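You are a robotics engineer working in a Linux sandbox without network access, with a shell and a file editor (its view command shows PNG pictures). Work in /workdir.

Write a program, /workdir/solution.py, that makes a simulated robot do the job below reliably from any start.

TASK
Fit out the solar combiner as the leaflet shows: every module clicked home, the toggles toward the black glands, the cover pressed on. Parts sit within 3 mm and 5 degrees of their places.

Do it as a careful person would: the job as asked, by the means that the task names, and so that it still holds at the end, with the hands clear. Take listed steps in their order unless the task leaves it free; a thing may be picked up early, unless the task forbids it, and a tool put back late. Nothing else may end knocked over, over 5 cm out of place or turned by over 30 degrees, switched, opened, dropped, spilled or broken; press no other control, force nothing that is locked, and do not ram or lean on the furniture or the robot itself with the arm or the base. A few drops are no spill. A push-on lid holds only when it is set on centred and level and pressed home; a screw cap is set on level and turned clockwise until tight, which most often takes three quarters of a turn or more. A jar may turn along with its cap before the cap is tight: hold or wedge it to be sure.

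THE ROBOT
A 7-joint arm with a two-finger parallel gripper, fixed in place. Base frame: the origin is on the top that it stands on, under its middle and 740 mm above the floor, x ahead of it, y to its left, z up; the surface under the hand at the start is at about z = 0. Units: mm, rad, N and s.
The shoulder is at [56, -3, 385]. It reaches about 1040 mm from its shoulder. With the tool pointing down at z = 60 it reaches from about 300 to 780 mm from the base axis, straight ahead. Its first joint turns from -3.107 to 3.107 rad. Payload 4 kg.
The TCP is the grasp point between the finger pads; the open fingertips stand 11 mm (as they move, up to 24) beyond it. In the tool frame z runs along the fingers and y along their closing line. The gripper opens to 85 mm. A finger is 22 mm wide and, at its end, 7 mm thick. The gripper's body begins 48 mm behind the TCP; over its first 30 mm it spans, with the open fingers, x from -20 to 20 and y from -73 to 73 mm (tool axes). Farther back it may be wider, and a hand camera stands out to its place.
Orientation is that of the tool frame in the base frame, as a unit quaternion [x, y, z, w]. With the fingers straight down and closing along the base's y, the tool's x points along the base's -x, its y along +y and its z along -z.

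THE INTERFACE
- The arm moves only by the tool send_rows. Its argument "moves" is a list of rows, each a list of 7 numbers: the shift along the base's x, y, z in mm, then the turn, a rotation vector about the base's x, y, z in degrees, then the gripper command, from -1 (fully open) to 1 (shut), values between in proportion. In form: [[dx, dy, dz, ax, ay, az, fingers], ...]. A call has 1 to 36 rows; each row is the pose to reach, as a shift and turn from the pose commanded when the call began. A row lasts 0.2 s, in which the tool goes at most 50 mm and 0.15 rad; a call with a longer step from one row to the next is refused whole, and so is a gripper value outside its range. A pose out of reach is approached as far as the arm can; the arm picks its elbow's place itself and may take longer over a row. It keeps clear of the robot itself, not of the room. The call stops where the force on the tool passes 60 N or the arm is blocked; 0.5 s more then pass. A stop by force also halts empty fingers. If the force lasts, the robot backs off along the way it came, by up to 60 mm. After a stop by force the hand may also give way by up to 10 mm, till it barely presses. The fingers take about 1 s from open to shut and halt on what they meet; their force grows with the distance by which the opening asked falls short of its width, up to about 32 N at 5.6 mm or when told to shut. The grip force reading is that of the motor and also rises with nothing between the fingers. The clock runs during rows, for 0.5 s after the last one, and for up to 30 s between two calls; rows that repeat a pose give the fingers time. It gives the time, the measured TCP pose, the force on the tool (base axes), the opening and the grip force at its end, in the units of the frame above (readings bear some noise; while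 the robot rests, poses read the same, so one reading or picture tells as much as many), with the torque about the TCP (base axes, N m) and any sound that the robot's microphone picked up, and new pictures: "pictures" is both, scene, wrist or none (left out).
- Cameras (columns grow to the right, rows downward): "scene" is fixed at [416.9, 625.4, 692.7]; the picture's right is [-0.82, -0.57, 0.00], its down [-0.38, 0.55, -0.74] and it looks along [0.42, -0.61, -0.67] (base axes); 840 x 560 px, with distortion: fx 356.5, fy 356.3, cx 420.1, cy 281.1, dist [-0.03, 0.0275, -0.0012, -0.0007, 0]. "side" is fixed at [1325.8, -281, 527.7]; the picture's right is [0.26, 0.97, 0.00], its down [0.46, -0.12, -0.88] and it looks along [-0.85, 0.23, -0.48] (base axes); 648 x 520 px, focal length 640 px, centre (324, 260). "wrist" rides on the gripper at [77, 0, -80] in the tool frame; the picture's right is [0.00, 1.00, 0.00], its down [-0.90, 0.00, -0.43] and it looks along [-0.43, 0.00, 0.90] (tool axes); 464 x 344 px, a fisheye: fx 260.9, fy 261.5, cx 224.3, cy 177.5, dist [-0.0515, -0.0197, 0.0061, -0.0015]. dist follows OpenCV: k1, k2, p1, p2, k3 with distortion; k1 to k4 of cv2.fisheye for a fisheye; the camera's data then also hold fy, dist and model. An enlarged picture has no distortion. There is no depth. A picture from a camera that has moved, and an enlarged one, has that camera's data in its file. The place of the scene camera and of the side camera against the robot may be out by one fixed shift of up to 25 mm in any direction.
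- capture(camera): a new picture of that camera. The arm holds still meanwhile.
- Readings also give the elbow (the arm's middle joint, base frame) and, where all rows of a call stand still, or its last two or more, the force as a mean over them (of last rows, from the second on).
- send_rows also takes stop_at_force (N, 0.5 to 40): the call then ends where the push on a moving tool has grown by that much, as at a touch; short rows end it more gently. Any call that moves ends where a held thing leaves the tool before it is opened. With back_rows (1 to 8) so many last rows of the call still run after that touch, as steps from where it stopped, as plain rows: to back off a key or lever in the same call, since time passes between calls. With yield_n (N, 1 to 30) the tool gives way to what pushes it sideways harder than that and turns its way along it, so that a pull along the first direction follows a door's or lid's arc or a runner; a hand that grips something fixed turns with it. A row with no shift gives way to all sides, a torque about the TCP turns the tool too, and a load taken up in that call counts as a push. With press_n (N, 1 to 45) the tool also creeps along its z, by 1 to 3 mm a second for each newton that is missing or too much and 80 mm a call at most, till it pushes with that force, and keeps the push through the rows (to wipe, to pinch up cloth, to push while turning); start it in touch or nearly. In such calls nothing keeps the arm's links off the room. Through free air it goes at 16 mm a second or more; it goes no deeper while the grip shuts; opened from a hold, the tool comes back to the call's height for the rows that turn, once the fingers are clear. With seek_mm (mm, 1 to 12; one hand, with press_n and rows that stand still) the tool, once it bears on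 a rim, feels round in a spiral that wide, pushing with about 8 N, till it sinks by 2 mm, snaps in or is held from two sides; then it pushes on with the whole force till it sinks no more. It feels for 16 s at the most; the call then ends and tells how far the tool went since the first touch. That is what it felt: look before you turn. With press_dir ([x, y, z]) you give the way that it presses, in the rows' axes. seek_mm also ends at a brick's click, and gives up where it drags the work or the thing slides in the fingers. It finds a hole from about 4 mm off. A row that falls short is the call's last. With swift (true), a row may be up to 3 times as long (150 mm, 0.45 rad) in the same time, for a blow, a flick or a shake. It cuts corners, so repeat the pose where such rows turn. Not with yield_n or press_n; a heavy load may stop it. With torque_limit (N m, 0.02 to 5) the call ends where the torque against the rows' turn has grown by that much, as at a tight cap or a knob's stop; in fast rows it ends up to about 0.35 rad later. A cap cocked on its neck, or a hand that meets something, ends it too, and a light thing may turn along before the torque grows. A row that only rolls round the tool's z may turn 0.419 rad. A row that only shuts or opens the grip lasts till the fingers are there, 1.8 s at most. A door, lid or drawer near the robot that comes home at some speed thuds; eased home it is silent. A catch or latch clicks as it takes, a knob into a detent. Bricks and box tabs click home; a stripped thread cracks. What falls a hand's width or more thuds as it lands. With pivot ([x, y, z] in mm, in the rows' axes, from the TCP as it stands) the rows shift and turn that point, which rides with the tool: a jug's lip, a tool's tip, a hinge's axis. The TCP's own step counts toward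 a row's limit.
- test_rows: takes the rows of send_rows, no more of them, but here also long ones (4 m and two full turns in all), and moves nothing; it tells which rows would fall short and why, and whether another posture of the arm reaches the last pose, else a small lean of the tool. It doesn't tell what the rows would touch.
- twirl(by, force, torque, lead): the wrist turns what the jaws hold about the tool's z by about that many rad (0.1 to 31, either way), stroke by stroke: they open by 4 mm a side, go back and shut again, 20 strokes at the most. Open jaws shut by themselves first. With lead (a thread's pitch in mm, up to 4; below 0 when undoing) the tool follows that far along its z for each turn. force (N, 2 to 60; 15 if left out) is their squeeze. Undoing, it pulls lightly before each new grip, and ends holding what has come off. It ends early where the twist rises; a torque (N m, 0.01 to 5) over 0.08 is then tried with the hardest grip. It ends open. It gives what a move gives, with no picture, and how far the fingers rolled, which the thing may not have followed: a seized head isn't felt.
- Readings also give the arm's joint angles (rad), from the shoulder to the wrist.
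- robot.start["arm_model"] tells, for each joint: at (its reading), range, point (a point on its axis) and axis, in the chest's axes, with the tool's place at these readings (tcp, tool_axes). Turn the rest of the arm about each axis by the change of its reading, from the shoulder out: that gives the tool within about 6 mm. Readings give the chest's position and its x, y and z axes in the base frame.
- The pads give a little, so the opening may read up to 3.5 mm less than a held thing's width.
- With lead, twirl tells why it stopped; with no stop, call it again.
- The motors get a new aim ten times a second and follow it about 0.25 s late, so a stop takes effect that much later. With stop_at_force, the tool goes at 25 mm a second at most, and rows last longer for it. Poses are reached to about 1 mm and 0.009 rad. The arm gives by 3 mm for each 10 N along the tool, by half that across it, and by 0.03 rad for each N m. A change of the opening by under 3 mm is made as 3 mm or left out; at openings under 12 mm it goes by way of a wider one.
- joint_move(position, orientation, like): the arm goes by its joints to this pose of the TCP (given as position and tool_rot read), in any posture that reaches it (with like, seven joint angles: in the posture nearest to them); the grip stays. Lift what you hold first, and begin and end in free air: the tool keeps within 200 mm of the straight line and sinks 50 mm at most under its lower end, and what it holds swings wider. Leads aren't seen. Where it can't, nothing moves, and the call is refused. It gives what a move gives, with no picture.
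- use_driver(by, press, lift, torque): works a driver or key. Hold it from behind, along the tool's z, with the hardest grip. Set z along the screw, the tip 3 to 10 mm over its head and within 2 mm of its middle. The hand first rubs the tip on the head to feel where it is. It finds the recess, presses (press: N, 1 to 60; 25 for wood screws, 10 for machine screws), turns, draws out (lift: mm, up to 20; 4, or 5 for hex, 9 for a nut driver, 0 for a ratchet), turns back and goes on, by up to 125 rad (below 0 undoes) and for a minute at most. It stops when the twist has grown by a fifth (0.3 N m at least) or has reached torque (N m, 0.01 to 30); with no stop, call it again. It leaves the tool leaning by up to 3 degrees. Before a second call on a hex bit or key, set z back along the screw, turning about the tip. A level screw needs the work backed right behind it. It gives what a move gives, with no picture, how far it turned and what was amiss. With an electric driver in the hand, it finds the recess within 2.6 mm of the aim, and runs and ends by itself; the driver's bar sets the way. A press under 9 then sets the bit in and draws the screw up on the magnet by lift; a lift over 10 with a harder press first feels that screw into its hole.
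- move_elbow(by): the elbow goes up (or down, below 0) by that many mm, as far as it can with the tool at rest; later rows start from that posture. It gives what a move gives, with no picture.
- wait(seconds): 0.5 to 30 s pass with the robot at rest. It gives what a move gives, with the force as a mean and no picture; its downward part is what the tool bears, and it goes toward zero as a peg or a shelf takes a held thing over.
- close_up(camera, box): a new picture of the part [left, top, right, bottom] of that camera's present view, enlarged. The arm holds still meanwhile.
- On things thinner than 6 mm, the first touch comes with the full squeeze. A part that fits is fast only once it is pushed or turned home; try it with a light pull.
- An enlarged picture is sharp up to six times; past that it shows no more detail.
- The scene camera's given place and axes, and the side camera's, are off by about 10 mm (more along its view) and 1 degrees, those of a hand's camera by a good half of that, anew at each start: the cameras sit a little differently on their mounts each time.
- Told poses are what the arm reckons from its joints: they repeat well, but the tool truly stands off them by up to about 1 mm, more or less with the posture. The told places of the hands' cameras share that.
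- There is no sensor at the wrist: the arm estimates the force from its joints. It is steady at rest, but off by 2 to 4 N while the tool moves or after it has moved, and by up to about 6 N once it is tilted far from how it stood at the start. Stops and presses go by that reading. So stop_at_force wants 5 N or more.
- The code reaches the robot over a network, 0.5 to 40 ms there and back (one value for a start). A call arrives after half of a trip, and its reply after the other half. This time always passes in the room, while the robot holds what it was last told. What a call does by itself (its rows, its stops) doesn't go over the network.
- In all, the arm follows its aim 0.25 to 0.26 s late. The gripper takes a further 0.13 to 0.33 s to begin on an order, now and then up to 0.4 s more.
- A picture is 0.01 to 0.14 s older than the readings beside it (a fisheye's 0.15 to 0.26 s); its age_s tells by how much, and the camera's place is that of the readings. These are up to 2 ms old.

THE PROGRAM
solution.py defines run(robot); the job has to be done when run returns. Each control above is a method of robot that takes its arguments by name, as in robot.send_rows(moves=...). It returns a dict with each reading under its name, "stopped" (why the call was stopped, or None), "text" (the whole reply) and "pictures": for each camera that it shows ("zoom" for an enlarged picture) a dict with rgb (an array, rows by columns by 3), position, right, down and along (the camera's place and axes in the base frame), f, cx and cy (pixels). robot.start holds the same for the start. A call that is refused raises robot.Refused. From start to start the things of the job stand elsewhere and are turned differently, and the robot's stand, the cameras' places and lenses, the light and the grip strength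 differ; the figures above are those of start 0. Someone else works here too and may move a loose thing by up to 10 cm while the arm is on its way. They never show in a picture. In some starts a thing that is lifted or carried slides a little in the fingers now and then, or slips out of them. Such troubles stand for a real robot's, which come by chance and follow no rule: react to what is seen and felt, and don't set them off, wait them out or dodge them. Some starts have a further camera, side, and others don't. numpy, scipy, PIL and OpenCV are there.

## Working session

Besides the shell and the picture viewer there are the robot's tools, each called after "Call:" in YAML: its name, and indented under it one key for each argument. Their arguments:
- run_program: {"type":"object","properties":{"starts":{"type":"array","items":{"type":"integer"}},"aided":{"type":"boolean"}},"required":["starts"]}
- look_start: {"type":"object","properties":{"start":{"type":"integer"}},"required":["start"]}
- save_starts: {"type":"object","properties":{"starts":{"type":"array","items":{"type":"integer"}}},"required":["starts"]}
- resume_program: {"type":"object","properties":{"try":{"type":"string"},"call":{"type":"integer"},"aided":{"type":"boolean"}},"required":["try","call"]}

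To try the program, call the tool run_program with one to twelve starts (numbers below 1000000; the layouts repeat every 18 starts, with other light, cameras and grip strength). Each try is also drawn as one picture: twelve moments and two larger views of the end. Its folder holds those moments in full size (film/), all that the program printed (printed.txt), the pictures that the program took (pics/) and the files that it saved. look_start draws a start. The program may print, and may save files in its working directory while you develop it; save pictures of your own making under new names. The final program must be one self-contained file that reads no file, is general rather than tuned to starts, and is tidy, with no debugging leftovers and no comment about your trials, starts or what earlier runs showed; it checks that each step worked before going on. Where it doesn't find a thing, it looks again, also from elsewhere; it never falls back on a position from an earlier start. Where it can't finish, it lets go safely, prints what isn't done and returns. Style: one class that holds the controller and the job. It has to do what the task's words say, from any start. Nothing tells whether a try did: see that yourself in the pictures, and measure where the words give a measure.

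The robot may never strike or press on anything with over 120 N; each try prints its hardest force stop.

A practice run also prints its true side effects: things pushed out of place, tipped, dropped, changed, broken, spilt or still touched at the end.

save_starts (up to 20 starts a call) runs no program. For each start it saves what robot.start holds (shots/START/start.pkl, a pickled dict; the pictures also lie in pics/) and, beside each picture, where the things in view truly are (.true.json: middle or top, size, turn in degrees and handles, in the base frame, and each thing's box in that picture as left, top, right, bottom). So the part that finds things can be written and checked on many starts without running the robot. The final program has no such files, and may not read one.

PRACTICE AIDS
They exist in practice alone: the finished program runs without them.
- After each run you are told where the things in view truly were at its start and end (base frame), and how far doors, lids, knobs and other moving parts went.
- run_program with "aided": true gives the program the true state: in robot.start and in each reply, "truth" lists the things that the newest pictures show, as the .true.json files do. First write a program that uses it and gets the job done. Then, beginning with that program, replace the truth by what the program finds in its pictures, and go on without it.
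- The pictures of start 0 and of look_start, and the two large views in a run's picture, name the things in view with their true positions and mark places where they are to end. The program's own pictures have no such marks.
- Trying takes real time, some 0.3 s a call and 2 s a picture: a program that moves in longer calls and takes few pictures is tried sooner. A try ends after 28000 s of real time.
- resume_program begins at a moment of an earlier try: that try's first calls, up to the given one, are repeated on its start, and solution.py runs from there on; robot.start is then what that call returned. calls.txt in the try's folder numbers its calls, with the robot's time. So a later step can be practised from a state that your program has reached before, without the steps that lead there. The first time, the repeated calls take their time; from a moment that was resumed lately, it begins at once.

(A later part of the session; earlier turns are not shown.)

```bash
cd /workdir && sed -n 1,330p src/p2.py
```

```text
# ---------------------------------------------------------------- pictures

MARKS = ('blue', 'red', 'green')
SMALL_MARKS = {'blue': 10.0, 'red': 10.0, 'green': 10.0, 'handle': 8.0, 'gland': 4.0}
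ROUNDING = {'case': 0.5, 'label': 0.5, 'handle': 2.0, 'glass': 0.0, 'green': 0.0}
GOOD_MATCH, FAIR_MATCH = 0.6, 0.42
EITHER_WAY = ('upright', 'left', 'front', 'over')
RESTS_TO_TRY = {'breaker': tuple(RESTS)[:5], 'isolator': tuple(RESTS)[:5], 'surge base': EITHER_WAY,
                'cartridge': EITHER_WAY, 'end stop': EITHER_WAY, 'cover': ('upright',)}
KINDS_BY_COLOUR = {'vivid': ('cartridge', 'end stop'), 'white': ('breaker', 'isolator', 'surge base'),
                   'dark': ('surge base', 'cover')}
LOOKALIKES = {'breaker': [turn(z=180)], 'isolator': [turn(z=180)], 'cartridge': [turn(x=90), turn(x=180), turn(x=-90)]}
MAP_OF = {'handle': 'dark', 'gland': 'dark', 'black': 'dark', 'orange': 'vivid', 'yellow': 'vivid', 'slate': 'case',
          'label': 'case'}


def make_view(picture):
    axes = Rotation.from_matrix(np.c_[picture['right'], picture['down'], picture['along']]).as_matrix()
    pose = frame(axes, picture['position'])
    return SimpleNamespace(image=cv2.GaussianBlur(picture['rgb'].astype(np.float32), (0, 0), 0.7),
                           pose=pose, told=pose, f=picture['f'], centre=np.array([picture['cx'], picture['cy']]),
                           size=np.array(picture['rgb'].shape[1::-1]), screens=[], maps=None, riddles=[])


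def project(view, points):
    local = apply(inv(view.pose), points)
    return view.centre + view.f * local[..., :2] / np.maximum(local[..., 2:], 1.0)


def ground(view, pixels, height):
    """Where the rays through these pixels meet a level plane."""
    pixels = np.atleast_2d(pixels)
    rays = np.c_[(pixels - view.centre) / view.f, np.ones(len(pixels))] @ view.pose[:3, :3].T
    return view.pose[:3, 3] + rays * (height - view.pose[2, 3]) / np.minimum(rays[:, 2:], -0.05)


def outline(view, parts, pose, image=None, values=itertools.repeat(1)):
    """Paints the blocks, in their order, as the view sees them."""
    image = np.zeros(view.size[::-1], np.uint8) if image is None else image
    points = apply(pose, corners(parts))
    ahead = ((points - view.pose[:3, 3]) @ view.pose[:3, 2]).min(1) > 10
    for pixels, shown, value in zip(project(view, points), ahead, values):
        if shown:
            cv2.fillConvexPoly(image, cv2.convexHull(np.round(pixels * 16).astype(np.int32)), int(value), shift=4)
    return image


def paint(view, kind, pose):
    """For each colour of a part, where the view should show it."""
    parts, colours = BLOCKS[kind], COLOURS[kind]
    names = list(dict.fromkeys(colours))
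    facing = apply(inv(pose), view.pose[:3, 3])[2] > parts[:, 0, 2]
    order = np.argsort(np.where(colours == names[0], 1, 2 * facing), kind='stable')
    labels = outline(view, parts[order], pose, values=[names.index(c) + 1 for c in colours[order]])
    return {name: labels == k + 1 for k, name in enumerate(names) if name != 'glass'}


def ramp(values, low, high):
    return np.clip((values - low) / (high - low), 0, 1)


def colour_maps(view):
    """How much each pixel looks like each colour (0 to 1), judged against the table around it."""
    if view.maps is None:
        log = np.log(view.image + 8)
        features = np.dstack([log[..., 1] - log[..., 0], log[..., 1] - log[..., 2], log[..., 1]])
        small = cv2.resize(features, (58, 58), interpolation=cv2.INTER_AREA)
        plausible = (small[..., 1] > -0.15) & (small[..., 2] > np.percentile(small[..., 2], 75) - 0.9)
        table = plausible & (small[..., 0] > np.percentile(small[..., 0][plausible], 85) - 0.1)
        for _ in range(3):
            weight = cv2.GaussianBlur(table.astype(np.float32), (0, 0), 7)[..., None]
            level = cv2.GaussianBlur(small * table[..., None], (0, 0), 7)
            level = (level + 0.01 * np.median(small[table], axis=0)) / (weight + 0.01)
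            table = plausible & (small[..., 0] > level[..., 0] - 0.05) & (small[..., 2] > level[..., 2] - 0.4)
        teal, warm, light = cv2.split(features - cv2.resize(level, tuple(view.size)))
        bare = ramp(teal, -0.045, -0.105)
        plain = ramp(warm, 0.35, 0.2) * ramp(warm, -0.3, -0.15) * ramp(teal, -0.6, -0.45)
        dark = ramp(light, -0.25, -0.6) * ramp(teal, 0.05, -0.05) * ramp(warm, 0.45, 0.3)
        vivid = ramp(warm, 0.15, 0.28)
        reddish = ramp(-features[..., 0] / np.maximum(warm, 0.1), 0.2, 0.45)
        view.maps = {
            'table': (1 - bare) * (1 - dark) * (1 - vivid) * ramp(warm, -0.3, -0.15),
            'white': bare * plain * ramp(light, -1.0, -0.6),
            'dark': np.maximum(dark, bare * plain * ramp(light, -0.05, -0.25)),
            'case': np.maximum(bare, dark),
            'slate': np.maximum(dark, bare * plain * ramp(light, 0.15, -0.15)),
            'vivid': vivid * np.maximum(bare, 1 - dark),
            'orange': vivid * reddish,
            'yellow': vivid * (1 - reddish),
            'blue': ramp(warm, -0.15, -0.3),
            'red': ramp(teal, -0.45, -0.65) * ramp(warm, 0.45, 0.3),
            'green': vivid * ramp(teal, -0.1, 0.0),
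        }
    return view.maps


def gains(view):
    """The colour maps as votes from -1 to 1; pixels behind the view's screens cast none."""
    free = np.ones(view.size[::-1], np.float32)
    for parts, pose in view.screens:
        free[outline(view, parts, pose) > 0] = 0
    return {name: (2 * value - 1).astype(np.float32) * free for name, value in colour_maps(view).items()}


def from_above(view, maps, point, span, step):
    """The maps as a camera at the same place would see them looking straight down at a point."""
    count = int(2 * span / step) | 1
    top = SimpleNamespace(pose=frame(np.diag([1.0, -1.0, -1.0]), view.pose[:3, 3]), size=np.array([count, count]),
                          f=(view.pose[2, 3] - point[2]) / step, centre=np.zeros(2))
    top.centre = count // 2 - project(top, point)
    pixels = np.stack(np.meshgrid(np.arange(count), np.arange(count)), axis=-1).reshape(-1, 2)
    source = project(view, ground(top, pixels, point[2])).astype(np.float32).reshape(count, count, 2)
    return top, {name: cv2.remap(value, source, None, cv2.INTER_LINEAR) for name, value in maps.items()}


def match(view, votes, kind, rests, point, span, step, yaws, ring=0):
    """Tries a part at every place within span of a point; gives (score, pose) for each rest and yaw, best first."""
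    radius = 0.62 * np.linalg.norm(opaque(kind)[:, 1].max(0) - opaque(kind)[:, 0].min(0)) + ring + 8
    names = {MAP_OF.get(colour, colour) for colour in COLOURS[kind] if colour != 'glass'} | {'table'}
    top, maps = from_above(view, {name: votes[name] for name in names}, point, span + radius, step)
    size, margin = [next_fast_len(int(top.size[0]), real=True)] * 2, int(span / step)
    spectra = {name: rfft2(value, size) for name, value in maps.items()}
    stamp = SimpleNamespace(pose=top.pose, f=top.f, centre=top.centre - margin, size=top.size - 2 * margin)
    found = []
    for rest in rests:
        level = point[2] if kind == 'cover' else height(kind, rest)
        centre = ground(top, top.size // 2, level)[0]
        for yaw in yaws:
            masks = paint(stamp, kind, resting(kind, rest, yaw, centre))
            layers = [(MAP_OF.get(name, name), mask, SMALL_MARKS.get(name, 1.0)) for name, mask in masks.items()]
            if ring:
                body = np.any(list(masks.values()), axis=0).astype(np.uint8)
                layers.append(('table', cv2.dilate(body, np.ones((3, 3)), iterations=round(ring / step)) > body, 2.0))
            score = irfft2(sum(spectra[name] * rfft2(np.float32(weight) * mask, size).conj()
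                               for name, mask, weight in layers), size)
            _, best, _, peak = cv2.minMaxLoc(score[:2 * margin + 1, :2 * margin + 1])
            spot = ground(top, top.size // 2 + np.array(peak) - margin, level)[0]
            found.append((best * step ** 2, resting(kind, rest, yaw, spot)))
    return sorted(found, key=lambda item: -item[0])


@lru_cache(maxsize=None)
def edges(kind):
    """A part's edges in short pieces: middles, half vectors, the two face normals, rounding, worth."""
    parts, pieces = BLOCKS[kind], []
    for (low, high), colour in zip(parts, COLOURS[kind]):
        step, worth = 14 if kind == 'box' or colour == 'glass' else 6, 0.1 if colour == 'glass' else 1.0
        for axis, ends in itertools.product(range(3), itertools.product((-1, 1), repeat=2)):
            length = high[axis] - low[axis]
            if length < 3 or colour == 'gland':
                continue
            along, first, second = np.roll(np.eye(3), -axis, axis=0) * [[1], [ends[0]], [ends[1]]]
            count = int(np.ceil(length / step))
            for k in range(count):
                point = (low + high) / 2 + (high - low) * ((first + second) / 2 + along * ((k + 0.5) / count - 0.5))
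                probes = point + 0.04 * np.array([first + second, first - second, second - first])
                filled = inside(probes, parts)
                if not filled.any() or (filled[0] and filled.sum() == 2):
                    rounding = 0 if filled.any() else ROUNDING.get(colour, 0.8)
                    pieces.append((point, along * length / count / 2, first, second, rounding, worth))
    return [np.array(column) for column in zip(*pieces)]


def hidden(points, eye, parts):
    """Which points are screened from the eye by the blocks, all in one frame."""
    ray = eye - points
    ray = np.where(abs(ray) < 1e-9, 1e-9, ray)[:, None]
    first, second = (parts[:, 0] + 0.02 - points[:, None]) / ray, (parts[:, 1] - 0.02 - points[:, None]) / ray
    enter, leave = np.minimum(first, second).max(2), np.maximum(first, second).min(2)
    return ((enter < leave) & (leave > 1e-4) & (enter < 1)).any(1)


def unscreened(view, points, others, border=2):
    """Which points are in the picture and not behind its screens or the other things."""
    pixels = project(view, points)
    seen = (pixels > border).all(1) & (pixels < view.size - 1 - border).all(1)
    for parts, place in [*view.screens, *others]:
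        seen[seen] = ~hidden(apply(inv(place), points[seen]), apply(inv(place), view.pose[:3, 3]), parts)
    return seen


def trace(view, kind, pose, reach, others):
    """For each visible piece of edge, the picture's contrast across it, out to reach on both sides."""
    points, halves, first, second, rounding, worth = edges(kind)
    eye = apply(inv(pose), view.pose[:3, 3])
    world = apply(pose, points)
    pixels = project(view, world)
    run = project(view, apply(pose, points + halves)) - pixels
    seen = unscreened(view, world, [(opaque(kind), pose), *others], border=6) & (np.linalg.norm(run, axis=1) > 1.2)
    if seen.sum() < 8:
        return None
    points, halves, first, second, rounding, run = (
        column[seen] for column in (points, halves, first, second, rounding, run))
    normal = unit(np.cross(halves, points - eye))
    a, b = (normal * first).sum(1, keepdims=True), (normal * second).sum(1, keepdims=True)
    inward = np.where(a * b > 0, normal * np.sign(a + b) - first - second, -0.29 * (first + second))
    points = points + inward * rounding[:, None]
    pixels, across = project(view, apply(pose, points)), unit(run[:, ::-1] * [-1, 1])
    grain = apply(inv(view.pose) @ pose, points)[:, 2] / view.f
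    count = int(2 * max(1.5, reach / np.median(grain))) + 2
    grid = (pixels[:, None, None] + across[:, None, None] * np.arange(-count - 1, count + 2)[:, None, None] / 2
            + run[:, None, None] * np.linspace(-0.75, 0.75, 7)[:, None])
    samples = cv2.remap(view.image, grid.reshape(len(pixels), -1, 2).astype(np.float32), None, cv2.INTER_LINEAR,
                        borderMode=cv2.BORDER_REPLICATE).reshape(len(pixels), -1, 7, 3).mean(2)
    return SimpleNamespace(points=points, pixels=pixels, across=across, grain=grain, worth=worth[seen],
                           steps=np.arange(-count, count + 1) / 2,
                           contrast=np.linalg.norm(samples[:, 2:] - samples[:, :-2], axis=2))


def sweep(view, kind, pose, spread, others, axes):
    """Tries a grid of poses within the spread; gives the one with most contrast on its edges, and the grid's step."""
    pivot = frame(axes, apply(pose, middle(kind)))
    lever = np.linalg.norm(edges(kind)[0] - middle(kind), axis=1).max()
    seen = trace(view, kind, pose, 1.5 * (np.linalg.norm(spread[:3]) + lever * np.radians(max(spread[3:]))), others)
    if seen is None:
        return pose, 1.0
    moves = [pivot @ twist(unit_step) @ inv(pivot) @ pose for unit_step in np.eye(6)]
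    slopes = np.array([((project(view, apply(moved, seen.points)) - seen.pixels) * seen.across).sum(1) for moved in moves])
    extent = 1.3 * np.array(spread) * np.sqrt((slopes ** 2).mean(1))
    step = 1.0
    while np.prod(2 * (extent // step) + 1) > 8000:
        step *= 1.15
    grid = np.stack(np.meshgrid(*[np.arange(-n, n + 1) * 1.3 * s * step / max(e, 1e-9)
                                  for n, s, e in zip(extent // step, spread, extent)]), axis=-1).reshape(-1, 6)
    profile = np.sqrt(np.minimum(seen.contrast, 25))
    profile = cv2.GaussianBlur(cv2.dilate(profile, np.ones((1, int(1.5 * step) | 1))), (0, 0), step, sigmaY=0.01)
    index = np.clip(np.rint(2 * grid @ slopes).astype(int) + len(seen.steps) // 2, 0, len(seen.steps) - 1)
    score = profile[np.arange(len(profile)), index].mean(1) - 0.02 * ((grid / spread) ** 2).sum(1)
    return pivot @ twist(grid[score.argmax()]) @ inv(pivot) @ pose, step * np.median(seen.grain)


def sightings(view, kind, pose, reach, others):
    """Rows for the visible pieces of edge: the point, the plane in which the view shows it, strength, noise, worth."""
    seen = trace(view, kind, pose, reach, others)
    if seen is None:
        return np.zeros((0, 10))
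    contrast, steps = seen.contrast, seen.steps[1:-1]
    peaks = (contrast[:, 1:-1] >= contrast[:, 2:]) & (contrast[:, 1:-1] > contrast[:, :-2])
    best = (np.sqrt(contrast[:, 1:-1]) * peaks * np.exp(-(steps / steps[-1]) ** 2)).argmax(1)
    before, peak, after = (contrast[np.arange(len(best)), best + k] for k in range(3))
    offset = steps[best] + 0.25 * np.clip((before - after) / np.minimum(before - 2 * peak + after, -1e-6), -1, 1)
    found = (seen.pixels + seen.across * offset[:, None] - view.centre) / view.f
    planes = unit(np.c_[seen.across, -(seen.across * found).sum(1)]) @ view.pose[:3, :3].T
    return np.c_[seen.points, planes, planes @ view.pose[:3, 3], ramp(peak, 1.0, 10) * peaks.any(1),
                 0.12 + 0.4 * seen.grain, seen.worth]


def refine(views, kind, pose, expected, spread, others, axes, reaches):
    """Draws a part's edges onto the nearest ones in the views; gives the pose and how well they lie there (0 to 1)."""
    scale = np.r_[1, 1, 1, [np.pi / 180] * 3]
    firmness = 1 / (np.array(spread) * scale) ** 2
    for reach in reaches:
        rows = np.concatenate([sightings(view, kind, pose, reach, others) for view in views])
        if len(rows) == 0:
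            return pose, 0.0
        points, planes, (levels, strength, noise, worth) = rows[:, :3], rows[:, 3:6], rows[:, 6:].T
        for _ in range(3):
            world, pivot = apply(pose, points), apply(pose, middle(kind))
            miss = (world * planes).sum(1) - levels
            weight = strength / (1 + (miss / np.maximum(noise, reach / 3)) ** 2) / (3 * noise) ** 2
            slopes = np.c_[planes @ axes, np.cross(world - pivot, planes) @ axes]
            drift = np.r_[(pivot - apply(expected, middle(kind))) @ axes,
                          rotvec(pose[:3, :3] @ expected[:3, :3].T) @ axes] * scale
            change = -np.linalg.solve(slopes.T * weight @ slopes + np.diag(firmness),
                                      slopes.T @ (weight * miss) + firmness * drift)
            pose = frame(axes, pivot) @ twist(change / scale) @ inv(frame(axes, pivot)) @ pose
    return pose, np.average(np.exp(-0.5 * (miss / (1.5 * noise)) ** 2) * np.sqrt(strength), weights=worth)


def fit(view, kind, expected, spread, others=(), axes=np.eye(3)):
    """The pose at which a part's edges lie on those in the view, and how well they do (0 to 1).

    Spread is how far that may well be from the expected pose, along and about the axes (mm, degrees).
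    """
    pose, step = sweep(view, kind, expected, spread, others, axes)
    return refine([view], kind, pose, expected, spread, others, axes, (2.0 * step + 0.5, 1.2 * step + 0.4, 0.8, 0.6))


def box_in(view, point, span, yaws):
    """The box's pose in one view, and how well its edges agree."""
    _, guess = match(view, gains(view), 'box', ['upright'], point, span, 2.5, yaws, ring=12)[0]
    pose, _ = fit(view, 'box', guess, (6, 6, 9, 0.6, 0.6, 2))
    return fit(view, 'box', pose, (2, 2, 4, 1, 1, 1))


def right_way_round(view, box):
    """How much better the pose fits than its half turn, by the label strip, the black stop and the glands."""
    def rating(pose):
        masks = paint(view, 'box', pose)
        label, stop = (np.log(view.image[masks[name]] + 8).mean() for name in ('label', 'black'))
        return label - stop - colour_maps(view)['table'][masks['gland']].mean()
    return rating(box) - rating(box @ turn(z=180))


def calibrate(views, poses):
    """The wrist camera's true seat on its mount and the box's pose, from the box as each view shows it."""
    level = shift(*poses[0][:2, 3]) @ turn(z=heading(poses[0][:3, 0]))
    marks = corners(blocks((-70, 70, -45, 45, 5, 30)))[0]
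    best = np.zeros(12)
    for spread in (2.5, 1.5, None):
        relative = [inv(view.pose) @ pose for view, pose in zip(views, poses)]

        def misses(x):
            gaps = [apply(view.told @ twist(x[:6]) @ seen, marks) - apply(level @ twist(x[6:]), marks)
                    for view, seen in zip(views, relative)]
            return np.r_[np.ravel(gaps) / 1.2, x / [8, 8, 8, 1, 1, 1, 30, 30, 0.4, 0.1, 0.1, 3]]

        best = least_squares(misses, best, loss='soft_l1').x
        mount, box = twist(best[:6]), level @ twist(best[6:])
        for view in views:
            view.pose = view.told @ mount
        if spread:
            poses = [fit(view, 'box', box, (spread, spread, spread, 0.4, 0.4, 0.4))[0] for view in views]
    return mount, box


def solid(part):
    """A part as a screen: its opaque blocks and its pose."""
    return opaque(part.kind), part.pose


def bulk(part):
    return placed(BLOCKS[part.kind], part.pose)


def covering(view, screens):
    covered = np.zeros(view.size[::-1], np.uint8)
    for parts, pose in screens:
        outline(view, parts, pose, covered)
```

```bash
cd /workdir && sed -n 331,612p src/p2.py
```

```text
    return covered


def in_sight(view, kind, pose, others):
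    """The share of a part's corners that are in the picture and not behind something else."""
    return unscreened(view, apply(pose, corners(opaque(kind)).reshape(-1, 3)), others).mean()


def examine(view, kind, pose, others, lenient=False, yaw_spread=4):
    """Fits a part near a pose and rates it; unless lenient, a toggle or window that fails to show rules it out."""
    pose, merit = fit(view, kind, pose, (3, 3, 1.0, 0.2, 0.2, yaw_spread), others)
    factor, marked = colour_rating(view, kind, pose, others, lenient)
    return Part(kind, pose, merit * factor * (0.85 if rest_of(pose) in ('front', 'back', 'over') else 1.0), marked)


@lru_cache(maxsize=None)
def skin(kind):
    """Points spread over a part's faces, clear of their edges: places, normals times area, and colours."""
    found = []
    for (low, high), colour in zip(BLOCKS[kind], COLOURS[kind]):
        counts = np.ceil((high - low) / (2.5 if colour in MARKS else 7))
        ticks = [np.linspace(a + 1.3, b - 1.3, int(n)) for a, b, n in zip(low, high, counts)]
        for axis, side in itertools.product(range(3), (-1, 1)):
            face = [[(low, high)[side > 0][k]] if k == axis else ticks[k] for k in range(3)]
            areas = np.delete((high - low) / counts, axis)
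            if areas.min() > 1:
                found += [(point, side * np.eye(3)[axis] * areas.prod(), colour) for point in itertools.product(*face)]
    return [np.array(column) for column in zip(*found)]


def colour_rating(view, kind, pose, others, lenient):
    """A factor for how well a part's colours show where they should, and whether its toggle or window does."""
    points, normals, colours = skin(kind)
    area = (normals * unit(apply(inv(pose), view.pose[:3, 3]) - points)).sum(1)
    shown = area > 0.22 * np.linalg.norm(normals, axis=1)
    shown[shown] = unscreened(view, apply(pose, points[shown]), [(opaque(kind), pose), *others])
    column, row = np.rint(project(view, apply(pose, points))).astype(int).T

    def share(name, where):
        return np.average(colour_maps(view)[name][row[where], column[where]], weights=area[where])

    grain = np.linalg.norm(apply(pose, middle(kind)) - view.pose[:3, 3]) / view.f
    factor, marked = 1.0, False
    for colour in set(colours) - {'glass'}:
        own = shown & (colours == colour)
        if colour in MARKS:
            if area[own].sum() > 22 * max(1, grain ** 2):
                marked = bool(share(colour, own) > 0.25)
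                factor *= 1.15 if marked else 0.8 * lenient
        elif area[own].sum() < 120:
            factor = 0
        elif colour == 'handle':
            around = shown & ~own & (abs(points - (0, 0, 63)) < (38, 20, 1)).all(1)
            contrast = share('dark', own) - (0 if lenient or not around.any() else share('dark', around))
            factor *= 1.25 * ramp(contrast, 0.3, 0.65)
        else:
            hue = share(MAP_OF.get(colour, colour) if lenient else colour, own)
            factor *= ramp(1 - share('table', own), 0.3, 0.7) * (0.75 + 0.25 * ramp(hue, 0.1, 0.6))
    return float(factor), marked


def thickest(view, patch):
    """The pixel deepest inside a patch, and that depth in mm."""
    depth = cv2.distanceTransform(np.pad(patch.astype(np.uint8), 1), cv2.DIST_L2, 3)[1:-1, 1:-1]
    _, radius, _, pixel = cv2.minMaxLoc(depth)
    return pixel, radius * apply(inv(view.pose), ground(view, pixel, 20)[0])[2] / view.f


def table_in(view):
    """The part of the picture that shows the table and what is on it."""
    table = cv2.morphologyEx((colour_maps(view)['table'] > 0.7).astype(np.uint8), cv2.MORPH_OPEN, np.ones((11, 11)))
    count, labels, stats, _ = cv2.connectedComponentsWithStats(table)
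    if count > 1:
        large = 1 + np.flatnonzero(stats[1:, cv2.CC_STAT_AREA] > 0.2 * stats[1:, cv2.CC_STAT_AREA].max())
        table = np.isin(labels, large).astype(np.uint8)
        cv2.fillConvexPoly(table, cv2.convexHull(cv2.findNonZero(table)), 1)
    return table


def candidates(view, votes, kinds, pixel):
    """The likeliest ways for a part of these kinds to make the patch of colour round a pixel."""
    for kind in kinds:
        level, span, ring = (70, 24, 6) if kind == 'cover' else (25, 40, 0)
        guesses = match(view, votes, kind, RESTS_TO_TRY[kind], ground(view, pixel, level)[0], span, 2.0,
                        range(0, 180, 6) if kind == 'cover' else range(0, 360, 12), ring)
        taken = []
        for score, pose in guesses:
            if score < max(300, 0.65 * guesses[0][0]):
                break
            same_rest = [other for other in taken if other[2, :3] @ pose[2, :3] > 0.9]
            if len(same_rest) < 4 and all(np.sum(pose[:3, :3] * other[:3, :3]) < 2.85 for other in same_rest):
                taken.append(pose)
                yield kind, pose


def recheck(view, part, others):
    """A part fitted anew; where its toggle or window does not show, also in the ways that give the same outline."""
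    best = own = examine(view, part.kind, part.pose, others, lenient=part.marked)
    centre = shift(*middle(part.kind))
    for twin in () if own.marked else LOOKALIKES.get(part.kind, ()):
        pose = own.pose @ centre @ twin @ inv(centre)
        rival = examine(view, part.kind, shift(z=lowest(part.kind, own.pose) - lowest(part.kind, pose)) @ pose, others)
        if rival.merit > best.merit + 0.05 and (rival.marked or not part.marked):
            best = rival
    own.marked |= part.marked
    return best


def settle(parts, new):
    """The parts with a new one among them, unless a better match already takes up its room."""
    rivals = [part for part in parts if clearance(bulk(part), bulk(new)) < -3]
    if any(rival.merit >= new.merit + 0.15 * new.inspected for rival in rivals):
        return parts
    return [part for part in parts if part not in rivals] + [new]


def scan(view, known, standing, suspect=None):
    """The loose parts as they are now: known ones checked against the view, and new ones found in it."""
    parts, doubtful = [], []
    for k, part in enumerate(known):
        others, sure = standing + [solid(other) for other in parts + known[k + 1:]], True
        if in_sight(view, part.kind, part.pose, others) >= 0.85:
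            seen = recheck(view, part, others)
            sure = part is not suspect and seen.merit > np.clip(part.merit - 0.2, GOOD_MATCH, 0.7)
            if seen.merit < FAIR_MATCH:
                continue
            part.pose, part.merit, part.marked = seen.pose, seen.merit, seen.marked
        (parts if sure else doubtful).append(part)
    votes = gains(view)
    furniture = np.concatenate([placed(*screen) for screen in standing])
    off_table = 1 - table_in(view)
    for colour, kinds in KINDS_BY_COLOUR.items():
        tried = off_table.copy()
        for _ in range(7):
            others = standing + [solid(part) for part in parts]
            covered = covering(view, view.screens + others)
            patch = cv2.morphologyEx((votes[colour] > 0.2).astype(np.uint8), cv2.MORPH_CLOSE, np.ones((3, 3)))
            pixel, depth = thickest(view, patch > cv2.dilate(tried | covered, np.ones((3, 3))))
            if depth < 4.5:
                break
            free = {name: value * (covered == 0) for name, value in votes.items()}
            options = [examine(view, kind, pose, others, yaw_spread=7) for kind, pose in candidates(view, free, kinds, pixel)
                       if clearance(placed(BLOCKS[kind], pose), furniture) > -5 and in_sight(view, kind, pose, others) >= 0.5]
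            best = max(options, key=lambda part: part.merit, default=None)
            best = best and recheck(view, best, others)
            if best and best.merit > GOOD_MATCH and in_sight(view, best.kind, best.pose, others) >= 0.85:
                parts = settle(parts, best)
            if best not in parts:
                spot = ground(view, pixel, 20)[0]
                view.riddles.append((depth, spot))
                cv2.circle(tried, pixel, int(35 * view.f / np.linalg.norm(spot - view.pose[:3, 3])), 1, -1)
    for part in doubtful:
        for other in [other for other in parts if other.kind == part.kind and other not in known]:
            for pose in alike(other.kind, other.pose):
                if near(pose, part.pose, 4, 8):
                    part.pose, part.merit = max((part.pose, part.merit), (pose, other.merit), key=lambda fitted: fitted[1])
                    parts.remove(other)
        parts = settle(parts, part)
    return parts


# ---------------------------------------------------------------- parts that lie any old way

def strokes(view, known):
    """The straight edges in a view that the known things do not account for, as rays through their two ends."""
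    red, green, blue = cv2.split(view.image)
    found = [cv2.createLineSegmentDetector(quant=1.0).detect(shade.astype(np.uint8))[0]
             for shade in (green, 128 + (red - blue) / 2)]
    lines = np.concatenate([np.zeros((0, 2, 2)), *(each.reshape(-1, 2, 2) for each in found if each is not None)])
    explained, screens = covering(view, view.screens), [solid(part) for part in known]
    for part in known:
        points, halves = edges(part.kind)[:2]
        ends = apply(part.pose, np.stack([points - halves, points + halves], axis=1))
        pixels = project(view, ends[unscreened(view, ends.mean(1), screens)])
        cv2.polylines(explained, np.rint(pixels).astype(np.int32), False, 1, 3)
    column, row = np.clip(np.rint(np.linspace(lines[:, 0], lines[:, 1], 9)), 0, view.size - 1).astype(int).T
    lines = lines[(explained[row, column].mean(1) < 0.7) & (np.linalg.norm(lines[:, 1] - lines[:, 0], axis=1) > 10)]
    return unit(np.dstack([(lines - view.centre) / view.f, np.ones((len(lines), 2))]) @ view.pose[:3, :3].T)


def rods(views, known):
    """The edges in space on which the strokes of three or more views agree: their ends, and how sure they are."""
    each = [strokes(view, known) for view in views]
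    owner = np.repeat(np.arange(len(views)), [len(rays) for rays in each])
    rays, eyes = np.concatenate(each), np.array([view.pose[:3, 3] for view in views])[owner]
    planes, runs = unit(np.cross(rays[:, 0], rays[:, 1])), rays[:, 1] - rays[:, 0]
    levels, found, weights = (eyes * planes).sum(1), [], []
    for ray, eye, plane, own in zip(rays, eyes, planes, owner):
        ends = eye + ((levels - planes @ eye)[:, None] / (planes @ ray.T + 1e-12))[..., None] * ray
        along = np.einsum('nek,nk->ne', unit(ends - eyes[:, None] + 1e-9), runs) / (runs ** 2).sum(1)[:, None]
        shared = np.ptp(np.clip(along, -0.5, 0.5), axis=1) / np.maximum(np.ptp(along, axis=1), 1)
        mates = (owner != own) & (shared > 0.35) & (abs(ends[..., 2] - 65) < 70).all(1) & (abs(planes @ plane) < 0.995)
        agree = np.maximum(1 - (abs(ends[mates] @ planes[mates].T - levels[mates]).max(1) / 1.2) ** 2, 0)
        support = sum(agree[:, owner[mates] == k].max(1, initial=0) for k in range(len(views)))
        if support.max(initial=0) > 1.5:
            found.append(ends[mates][support.argmax()])
            weights.append(support.max() - 1)
    return np.reshape(found, (-1, 2, 3)), np.array(weights)


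def trihedra(ends, weights):
    """Frames, best first, along whose axes many rods nearby run; each with a table of those rods and axes."""
    runs, middles = unit(ends[:, 1] - ends[:, 0]), ends.mean(1)
    weights = weights * np.linalg.norm(ends[:, 1] - ends[:, 0], axis=1)
    close = np.linalg.norm(middles[:, None] - middles, axis=2) < 70
    found, taken = [], []
    for i, j in np.argwhere(np.triu(close & (abs(runs @ runs.T) < 0.12))):
        normal = unit(np.cross(runs[i], runs[j]))
        axes = np.c_[runs[i], np.cross(normal, runs[i]), normal]
        for _ in range(2):
            cosines = runs @ axes
            shares = cosines * (abs(cosines) > 0.994) * (weights * close[i] * close[j])[:, None]
            left, _, right = np.linalg.svd(runs.T @ shares + 1e-3 * axes)
            axes = left @ right
        found.append((np.sort(abs(shares).sum(0))[:2].sum(), frame(axes, (middles[i] + middles[j]) / 2), shares != 0))
    for _, pose, members in sorted(found, key=lambda item: -item[0]):
        steps = (inv(other) @ pose for other in taken)
        if not any(np.linalg.norm(step[:3, 3]) < 35 and abs(step[:3, :3]).max(0).min() > 0.995 for step in steps):
            taken.append(pose)
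            yield pose, members


@lru_cache(maxsize=None)
def core(kind):
    """The middle of a part's largest opaque block, and the colour map in which it shows."""
    k = np.argmax(np.prod(BLOCKS[kind][:, 1] - BLOCKS[kind][:, 0], axis=1) * (COLOURS[kind] != 'glass'))
    return BLOCKS[kind][k].mean(0), MAP_OF.get(COLOURS[kind][k], 'case')


def any_poses(kind, ends, weights, eyes):
    """Poses of a part, however it may lean, that bring its edges onto the rods; best first."""
    (points, halves), anchor, found = edges(kind)[:2], core(kind)[0], []
    for pose, members in itertools.islice(trihedra(ends, weights), 25):
        local = apply(inv(pose), ends)
        beads, axis, weight = map(np.array, zip(*[
            (bead, axis, weights[k]) for k, axis in np.argwhere(members)
            for bead in np.linspace(*local[k], 2 + int(np.ptp(local[k, :, axis]) / 3))]))
        for axes in QUARTER_TURNS:
            if kind == 'cover' and pose[2, :3] @ axes[:, 2] < 0.6:
                continue
            seen_from = apply(inv(pose @ frame(axes)), eyes) + anchor
            shown = np.mean([~hidden(points, eye, opaque(kind)) for eye in seen_from], axis=0)
            i, j = np.nonzero((axis[:, None] == abs(halves @ axes.T).argmax(1)) & (shown > 0.3))
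            cells = np.rint((beads[i] - (points[j] - anchor) @ axes.T) / 2 + 32).astype(int)
            worth = weight[i] * np.sqrt(shown[j]) * abs(halves[j]).max(1) * ((cells >= 0) & (cells < 64)).all(1)
            votes = np.bincount(np.clip(cells, 0, 63) @ [4096, 64, 1], worth, 64 ** 3).astype(np.float32)
            votes = uniform_filter(votes.reshape(64, 64, 64), 3)
            for _ in range(3):
                peak = np.array(np.unravel_index(votes.argmax(), votes.shape))
                found.append((votes.max(), pose @ frame(axes, 2 * (peak - 32)) @ shift(*-anchor)))
                votes[tuple(slice(max(k - 2, 0), k + 3) for k in peak)] = 0
    return [pose for _, pose in sorted(found, key=lambda item: -item[0])]


def weigh(views, kind, pose, others):
    """A part fitted to all the views at once, and rated."""
    pose, merit = refine(views, kind, pose, pose, (4, 4, 4, 5, 5, 5), others, np.eye(3), (3.5, 2, 1.2, 0.7))
    ratings = [colour_rating(view, kind, pose, others, True) for view in views if in_sight(view, kind, pose, others) > 0.2]
    factor, marked = np.mean(ratings, axis=0) if len(ratings) > len(views) / 2 else (0, 0)
    return Part(kind, pose, merit * factor * (1.1 if marked else 1), bool(marked), inspected=True)


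def locate(views, kind, fixed, loose, guess):
    """The best match for a part that may lie any way on or against the fixed and the loose things; or None."""
    known, (anchor, colour) = fixed + loose, core(kind)
    others = [solid(part) for part in known]
    firm, around = (np.concatenate([TABLE, *map(bulk, parts)]) for parts in (fixed, known))
    poses = [guess, *any_poses(kind, *rods(views, known), [view.pose[:3, 3] for view in views])]
    cores = np.array([apply(pose, anchor) for pose in poses])
    votes, tried, found = np.zeros(len(poses)), [], []
    for view in views:
        seen = unscreened(view, cores, others)
        column, row = np.rint(project(view, cores[seen])).astype(int).T
        votes[seen] += colour_maps(view)[colour][row, column] - 0.6
    for pose in itertools.compress(poses, votes > 0):
        if (len(tried) < 60 and not any(near(twin, other, 4, 8) for twin in alike(kind, pose) for other in tried)
                and clearance(placed(opaque(kind), pose), firm) > -5 and clearance(placed(BLOCKS[kind], pose), around) < 6):
            tried.append(pose)
            part = weigh(views, kind, pose, others)
            if part.merit > GOOD_MATCH and clearance(placed(opaque(kind), part.pose), firm) > -3:
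                found.append(part)
    return max(found, key=lambda part: part.merit, default=None)
```

```bash
cd /workdir && cat dev1.py off.py mock.py sol_dev.py sol_drop.py lg.sh tr.sh dl.sh
```

```text
import pickle,time,contextlib,traceback,sys
from lay import *
np.set_printoptions(suppress=True,precision=1,linewidth=170)
def r1(x): return np.round(np.array(x,float),1)
def six(p): return r1(np.r_[p[:3,3],rotvec(p[:3,:3])])
def tag(p): return f'{p.kind[:5]}:{rest_of(p.pose)[:2]}({p.centre[0]:.0f},{p.centre[1]:.0f}){p.merit:.2f}'+'*'*p.marked
class Dev(Fitter):
    verbose=False
    def say(s,*a): print(f'[{s.robot.n} {s.reading["time_s"]:.0f}s]',*a,flush=True)
    def picture(s,point,radius):
        v=super().picture(point,radius); v.rgb=s.robot.last['pictures']['zoom']['rgb']; v.tool=s.tool; v.q=s.joints; v.truth=s.robot.last.get('truth'); v.held=s.held and (s.held.kind,s.held.pose.copy()); v.n=s.robot.n; v.items=[]
        v.seated=[(p.kind,p.pose) for p in s.seated]; v.known=[(p.kind,p.pose,p.merit,p.marked) for p in s.loose]
        s.flush(); s.views=[v]; return v
    def flush(s):
        with open('log.pkl','ab') as f:
            for v in s.views: pickle.dump((SimpleNamespace(**{**v.__dict__,'image':None,'maps':None}),dict(box=s.box,mount=s.mount,leaflet=s.leaflet,fixed=s.fixed,area=s.area)),f)
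        s.views=[]
    def note(s,v,suspect=None):
        b=list(s.loose); super().note(v,suspect); v.items=[(p.kind,p.pose) for p in s.loose]
        g=[tag(p) for p in b if p not in s.loose]; n=[tag(p) for p in s.loose if p not in b]
        if g or n: s.say('  note','-',*g,'+',*n)
        v.maps=None
        if s.area is not None:
            for t in v.truth or []:
                if max(t['size'])<200 and 'combiner' not in t['name'] and 'foot_top_z' in t and all(np.linalg.norm(p.centre-t['centre'])>8 for p in s.loose+s.seated):
                    key=(t['name'],*np.round(np.array(t['centre'])/4))
                    if key not in s.__dict__.setdefault('odd',set()): s.odd.add(key); s.say('  UNSEEN',t['name'],t['centre'],'box',r1(apply(inv(s.box),t['centre'])).round(),'tilt',t['tilt'],t['foot_top_z'])
    def study(s,point):
        b=list(s.loose); n=s.robot.n; super().study(point); v=s.views[-1]; v.items=[(p.kind,p.pose) for p in s.loose]; v.known=[(p.kind,p.pose,p.merit,p.marked) for p in s.loose]
        s.say('study',r1(apply(inv(s.box),point)).round(),'calls',s.robot.n-n,[(tag(p),p.astray*1,apply(inv(s.box),p.centre).round().tolist(),round(np.degrees(np.arccos(p.pose[2,2]))),min((round(np.linalg.norm(p.centre-t['centre']),1) for t in v.truth or []),default=None)) for p in s.loose if p not in b].__str__().replace('np.float64','').replace('np.int64',''))
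    def nudge(s,p): n=len(s.dragged); s.say('nudge',tag(p)); super().nudge(p); s.say('NUDGE',[r1(apply(inv(s.box),e[:3,3])) for e in s.dragged[n:]])
    def inspect(s,p): s.say('inspect',tag(p)); super().inspect(p)
    def pick(s,p,g): s.say('PICK',tag(p),'w',g.width,'tilt',round(np.degrees(np.arccos(min(1,-(p.pose@g.pose)[2,2]))))); super().pick(p,g)
    def put_down(s,rest): s.say('put_down',rest); super().put_down(rest)
    def push_home(s):
        s.say('push_home'); s.verbose=True; k=s.held.kind
        try: super().push_home(); s.say('SEATED',k)
        finally: s.verbose=False
    def check_seat(s):
        n=s.robot.n; p=super().check_seat(); v=s.views[-1]; v.items=[(p.kind,p.pose)]; s.say('  seat',six(inv(s.seated[-1].pose)@p.pose),round(p.merit,2),'calls',s.robot.n-n,[(r1(apply(inv(s.seated[-1].pose),t['centre'])-middle(s.seated[-1].kind)).tolist(),t['tilt']) for t in v.truth or [] if np.linalg.norm(t['centre']-s.seated[-1].centre)<9])
    def check_hold(s,first=False):
        a=s.held.pose; v=super().check_hold(first); s.say('  hold',six(inv(a)@s.held.pose),round(s.held.merit,2),'open',s.reading['opening']); v.items=[(s.held.kind,s.tool@s.held.pose)]
        return v
    def move(s,goal,*a,**k):
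        ok=super().move(goal,*a,**k); r=s.reading
        p=inv(s.seat_of(s.held.kind))@s.tool@s.held.pose if s.verbose and s.held else None
        if p is not None and (p[2,3]<7 or not ok): s.say('    ~',six(p),'F',r1(r['ft_force']@s.box[:3,:3]),'M',r1(r['moment']@s.box[:3,:3]),(r['stopped'] or '')[:50],r.get('heard') or '')
        elif not ok or r.get('heard'): s.say('   stop' if not ok else '   heard',(r['stopped'] or '')[:150] or ' '.join(l for l in r['text'].splitlines() if 'short' in l),r.get('heard') or '')
        return ok
class Tap:
    def __init__(s,r): s.r=r; s.n=0; s.q=s.p=0
    def __getattr__(s,n):
        f=getattr(s.r,n)
        if n in('start','Refused'): return f
        def g(**k):
            try: s.last=f(**k)
            except s.r.Refused as e:
                print('REFUSED',n,e,{a:np.round(b,2).tolist() for a,b in k.items() if a not in('moves','camera')},'from',s.q,s.p); raise
            s.n+=1
            s.q=s.last.get('joint angles',s.q); s.p=s.last.get('position',s.p)
            if n!='send_rows' and s.last.get('heard'): print('   HEARD',n,s.last['heard'])
            return s.last
        return g
def run(robot,res=None,job=None):
    t0=time.time(); end='done'
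    if res: d=resumed(robot,*res)
    else: d=Dev(Tap(robot)); d.views=[]; d.start0=robot.start
    pickle.dump({k:v for k,v in d.start0.items() if k in('pictures','position','tool_rot')},open('start.pkl','wb'))
    with open('out.txt','w') as f, contextlib.redirect_stdout(f):
        try:
            if job and not res: d.survey()
            if job: job(d)
            d.fit_out()
        except Exception as e: traceback.print_exc(file=f); end=repr(e)
    d.flush()
    o=open('out.txt').read()
    print(end,'seated',len(d.seated),'picks',o.count('PICK'),'troubles',o.count('Trouble:'),'cpu',round(time.process_time()),'wall',round(time.time()-t0))
def resumed(robot,run,n):
    """a Dev with the state that an earlier try had at call n"""
    from dv import load; L=load(run,False); v=[v for v in L['views'] if v.n<=n][-1]
    st=L['start']
    t=Tap(robot); d=Dev(SimpleNamespace(start=st)); d.robot=t; d.start0=st; t.n=n; d.views=[]
    d.reading=robot.start if 'tool_rot' in robot.start else t.wait(seconds=0.5); d.aim=d.tool
    d.box,d.fixed,d.leaflet,d.area,d.mount=L['box'],L['fixed'],L['leaflet'],L['area'],L['mount']
    d.loose=[Part(*k) for k in v.known]; [setattr(p,'inspected',p.astray) for p in d.loose]; d.seated=[Part(*k) for k in v.seated]
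    if v.held:
        d.held=Part(*v.held); w=min((z[2] for z in ZONES[d.held.kind]),key=lambda w:abs(w-d.reading['opening']))
        d.grip=SimpleNamespace(pose=inv(d.held.pose),width=w); d.width=w-SQUEEZE
    else: d.width=min(85,d.reading['opening'])
    return d
def truth(d,name=''):
    r=d.robot.send_rows(moves=[[0,0,0,0,0,0,1-2*d.width/85]],pictures='both')
    print('  truth',[(t['name'][-7:],r1(apply(inv(d.box),t['centre'])).tolist(),t['tilt']) for t in r['truth'] if name in t['name'] and abs(apply(inv(d.box),t['centre'])[1])<40])
from dv import *
def fitter(L,n):
    v=[v for v in L['views'] if v.n<=n][-1]
    f=Fitter.__new__(Fitter); f.box=L['box']; f.fixed=L['fixed']; f.leaflet=L['leaflet']; f.area=L['area']; f.mount=L['mount']
    f.loose=[Part(*k) for k in v.known]; f.seated=[Part(*k) for k in v.seated]; f.hints=[]
    f.held=v.held and Part(*v.held); f.aim=v.tool
    q=getattr(v,'q',None); q=posture(v.tool) if q is None else q
    f.reading={'tool_rot':Rotation.from_matrix(v.tool[:3,:3]).as_quat(),'position':v.tool[:3,3],'joint angles':q}
    return f,v
"""Planner test without pictures or physics: python3 mock.py seed [layouts]"""
from lay import *
import sys,time,io,contextlib,traceback
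B=pickle.load(open('/workdir/boxes.pkl','rb'))
class Mock(Fitter):
    def __init__(s,k,rng,drop):
        T=layout(k); s.box=shift(*B[k][:2,3])@turn(z=45*round(heading(B[k][:3,0])/45)); s.rng=rng; s.drop=drop; s.log=[]
        s.loose=[Part(NAME[t['name']],pose_of(t,180*rng.integers(2)),1,True,True) for t in T if t['name'] in NAME]
        s.seated,s.hints,s.failures,s.leaflet=[],[],[],[]; s.held=s.attempt=None; s.width=85
        s.fixed=placed(STAND,np.eye(4))
        for lf in [t for t in T if t['name']=='leaflet']:
            foot=shift(*lf['centre'][:2],0)@turn(z=lf['yaw'])
            if foot[:3,1]@s.box[:3,1]<0: foot=foot@turn(z=180)
            foot=foot@shift(y=-96); wall=apply(inv(s.box)@foot,[(-210,195,0),(210,195,0)])[:,1].max()
            s.fixed=np.r_[s.fixed,placed(blocks((-220,220,-8,150,-20,330)),foot@turn(x=-33)),placed(blocks((-2000,2000,wall,wall+500,0,2000)),s.box)]
        fp=[apply(p.pose,corners(BLOCKS[p.kind])) for p in s.loose+[Part('box',s.box)]]
        P=apply(inv(s.box),np.concatenate(fp).reshape(-1,3))[:,:2]; s.area=np.array([P.min(0),P.max(0)])
        s.reading={'opening':85,'grasp_force':0,'ft_force':[0,0,0],'stopped':None}
        s.at(shift(*s.box[:2,3],330)@turn(z=180)@DOWN); s.n=len(s.loose); s.legs=0; s.robot=SimpleNamespace(Refused=KeyboardInterrupt)
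    def at(s,p,q=None):
        q=posture(p) if q is None else q
        if q is None: s.log.append('?reach'); q=s.joints
        s.aim=p; s.reading.update({'position':p[:3,3],'tool_rot':Rotation.from_matrix(p[:3,:3]).as_quat(),'joint angles':q})
    def move(s,g,*a,**k): s.at(g); s.clicked=True; return True
    def leg(s,q): s.at(links(q)[2],q); s.legs+=1
    def set_fingers(s,w): s.width=min(w,85); s.reading['opening']=w+SQUEEZE
    def picture(s,*a): pass
    def note(s,v): pass
    def search(s,**k): s.hints=[]
    def inspect(s,p): pass
    def holding(s): return True
    def check_hold(s,**k): pass
    def check_seat(s): pass
    def press(s,**k): pass
    def pick(s,p,g):
        s.log.append(p.kind[0].upper() if p.kind!='cover' else 'V'); super().pick(p,g)
        if s.rng.random()<s.drop and p.kind!='cover':
            for _ in range(200):
                c=p.centre+s.rng.normal(0,30,3); P=resting(p.kind,s.rng.choice(RESTS_TO_TRY[p.kind]),s.rng.uniform(0,360),c)
                if clearance(placed(BLOCKS[p.kind],P),s.obstacles())>0: break
            s.loose.append(Part(p.kind,P,1,True,True)); s.held=None; s.log.append('~'+rest_of(P)[0]); raise Trouble('drop')
    def put_down(s,rest): super().put_down(rest); s.log.append(rest_of(s.loose[-1].pose)[0])
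    def push_home(s): super().push_home(); s.log.append(' ')
if __name__=='__main__':
  seed=int(sys.argv[1]); drop=float(sys.argv[2])
  for k in map(int,sys.argv[3:]) if sys.argv[3:] else range(18):
    m=Mock(k,np.random.default_rng(seed*100+k),drop); t0=time.time(); o=io.StringIO(); end='ok'
    with contextlib.redirect_stdout(o):
        try: m.fit_out(); end='ok' if len(m.seated)==10 else 'FAIL'
        except Exception: end=traceback.format_exc()
    tr=Counter(l[9:] for l in o.getvalue().splitlines() if 'drop' not in l and 'Trouble' in l)
    print(k,m.n,end,''.join(m.log),dict(tr) or '',round(time.time()-t0),flush=True)
import sys; sys.path.insert(0,'/workdir')
from dev1 import run
import sys; sys.path.insert(0,'/workdir')
from dev1 import *
import dev1
def job(d,N=1,P=0.6):
    rng=np.random.default_rng(int(abs(d.box[0,3]*1000))); done=Counter(); orig=d.push_home
    def push_home():
        k=len(d.seated); kind=d.held.kind
        if done[k]>=N or k in (1,2): return orig()
        done[k]+=1; seat=d.seat_of(kind); H=inv(d.held.pose)
        aside,level=(0,20) if kind=='cover' else (4,34 if kind=='cartridge' else 18)
        if rng.random()<P:
            h=rng.uniform(level,100); d.travel(seat@shift(aside,0,100)@H); d.creep(seat@shift(aside,0,h)@H); w=f'descent {h:.0f}'
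        else:
            o=rng.normal(0,30,2); d.travel(seat@shift(*o,105)@turn(*rng.normal(0,5,2),rng.normal(0,15))@H); w=f'travel {o.round()}'
        d.say('DROP',kind,w); x=d.width; d.set_fingers(min(d.grip.width+5,85)); d.move(d.aim,hold=3); d.set_fingers(x)
        raise Trouble('forced')
    d.push_home=push_home
def run(robot): dev1.run(robot,None,job)
#!/bin/sh
# short log of a run
grep -v '    ~' runs/$1/out.txt | grep -v 'hold \[ *-\?0\.[0-9]* *-\?0\.[0-9]* *-\?0\.[0-9]* .*\] 0\.[6-9]' | sed 's/; the commanded pose.*//' | cut -c1-${2:-140}
#!/bin/sh
# troubles of runs
for r in runs/$1_start*; do echo "== $r"; grep -h -e Trouble -e REFUSED -e Error -e HEARD $r/out.txt | cut -c1-${2:-90} | sed 's/ {.*//' | sort | uniq -c | sort -rn | head -${3:-8}; done
#!/bin/sh
# drop log
for r in runs/$1; do echo "== $r"; grep -e DROP -e NUDGE -e study -e Trouble -e SEATED -e Error -e ' seat ' $r/out.txt | grep -v 'Trouble: forced' | grep -v '  seat' | sed 's/; the commanded pose.*//; s/stopped in row [0-9]*: //; s/calls [0-9]* //; s/^\[\([0-9]*\) [0-9]*s\]/\1/' | cut -c1-${2:-130} | uniq -c | sed 's/^ *1 //' | tr '\n' '|' | sed 's/|[0-9]* SEATED [a-z ]*/ OK/g' | tr '|' '\n'; done
```

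```bash
cd /workdir && ls runs | tail -8; ls runs/036_start56 | head; sed -n 1,25p runs/036_start56/out.txt | cut -c1-200; grep -n "" runs/036_start56/calls.txt | sed -n '1300,1316p' | cut -c1-260
```

```text
034_start56
034_start57
034_start59
035_start55
035_start56
035_start57
035_start59
036_start56
calls.txt
film
film.png
log.pkl
out.txt
pics
printed.txt
solution.py
start.pkl
[1302 2392s] nudge end s:up(396,172)0.77
[1310 2419s] NUDGE [array([86.6,  1.1, 66.1])]
Trouble: no way to take the end stop as it lay.
[1316 2425s]   UNSEEN surge cartridge [407.0, 187.0, 59.0] box [59.  2. 59.] tilt 42 [29.0, 90.0]
[1316 2425s]   UNSEEN end stop [413.0, 158.0, 25.0] box [76. 27. 25.] tilt 11 [5.0, 46.0]
[1340 2465s] study [78.  5. 25.] calls 27 [('end s:up(411,158)0.83', (1), [77.0, 26.0, 25.0], 10, (1.8))]
[1340 2465s] PICK end s:up(411,158)0.83 w 45 tilt 10
Trouble: the fingers did not close on the end stop as they should.
[1352 2505s]    stop stopped in row 1: the held thing left the tool; the commanded pose is now the measured one 
[1358 2513s]   UNSEEN end stop [415.0, 156.0, 25.0] box [76. 30. 25.] tilt 11 [5.0, 46.0]
[1382 2543s] study [77. 26. 24.] calls 27 [('end s:up(413,157)0.83', (1), [76.0, 28.0, 24.0], 10, (2.2))]
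[1382 2543s] PICK end s:up(413,157)0.83 w 45 tilt 10
[1396 2584s]   hold [-0.4  0.1  0.   0.   0.   0. ] 0.8 open 44.6
[1396 2584s] put_down upright
[1399 2588s]   hold [ 0.9  0.3  0.7  0.  -1.5  0. ] 0.92 open 44.6
[1403 2594s]   hold [0. 0. 0. 0. 0. 0.] 0.91 open 44.6
[1404 2597s]    stop stopped in row 10: the force on the tool changed by as much as was asked; the commanded pose now lies on the row's line, as far along as the tool got 
[1409 2605s] PICK end s:up(310,416)0.90 w 45 tilt 0
[1423 2633s]   hold [-0.1 -0.1  0.3 -0.  -0.  -0. ] 0.73 open 44.6
[1423 2633s] push_home
[1426 2636s]   hold [ 0.3  0.1 -2.4 -0.  -0.  -0.1] 0.86 open 44.6
[1429 2642s]   hold [0. 0. 0. 0. 0. 0.] 0.72 open 44.6
[1432 2646s]     ~ [ 0.3  0.9  1.5 -0.   0.1  0. ] F [-0.8 -0.6  2.1] M [ 0.1 -0.1  0. ] stopped in row 8: the force on the tool changed by 
[1433 2647s]     ~ [ 0.4  0.9  1.4  0.  -0.1  0. ] F [ 1.3 -0.6  6.9] M [ 0.1 -0.1  0. ]  
[1434 2648s]     ~ [ 0.3  0.8  1.3  0.1  0.  -0.1] F [ 2.4  0.6 11.6] M [ 0.2 -0.1  0. ]  
1300:1300 2391.0 s joint_move
1301:1301 2392.0 s wait
1302:1302 2392.0 s close_up
1303:1303 2403.2 s joint_move
1304:1304 2404.5 s send_rows
1305:1305 2409.3 s send_rows
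1306:1306 2411.0 s send_rows
1307:1307 2412.9 s send_rows
1308:1308 2415.6 s send_rows
1309:1309 2417.1 s send_rows
1310:1310 2419.2 s send_rows
1311:1311 2420.5 s send_rows
1312:1312 2421.5 s send_rows
1313:1313 2422.4 s send_rows
1314:1314 2424.3 s joint_move
1315:1315 2425.3 s wait
1316:1316 2425.3 s close_up
```

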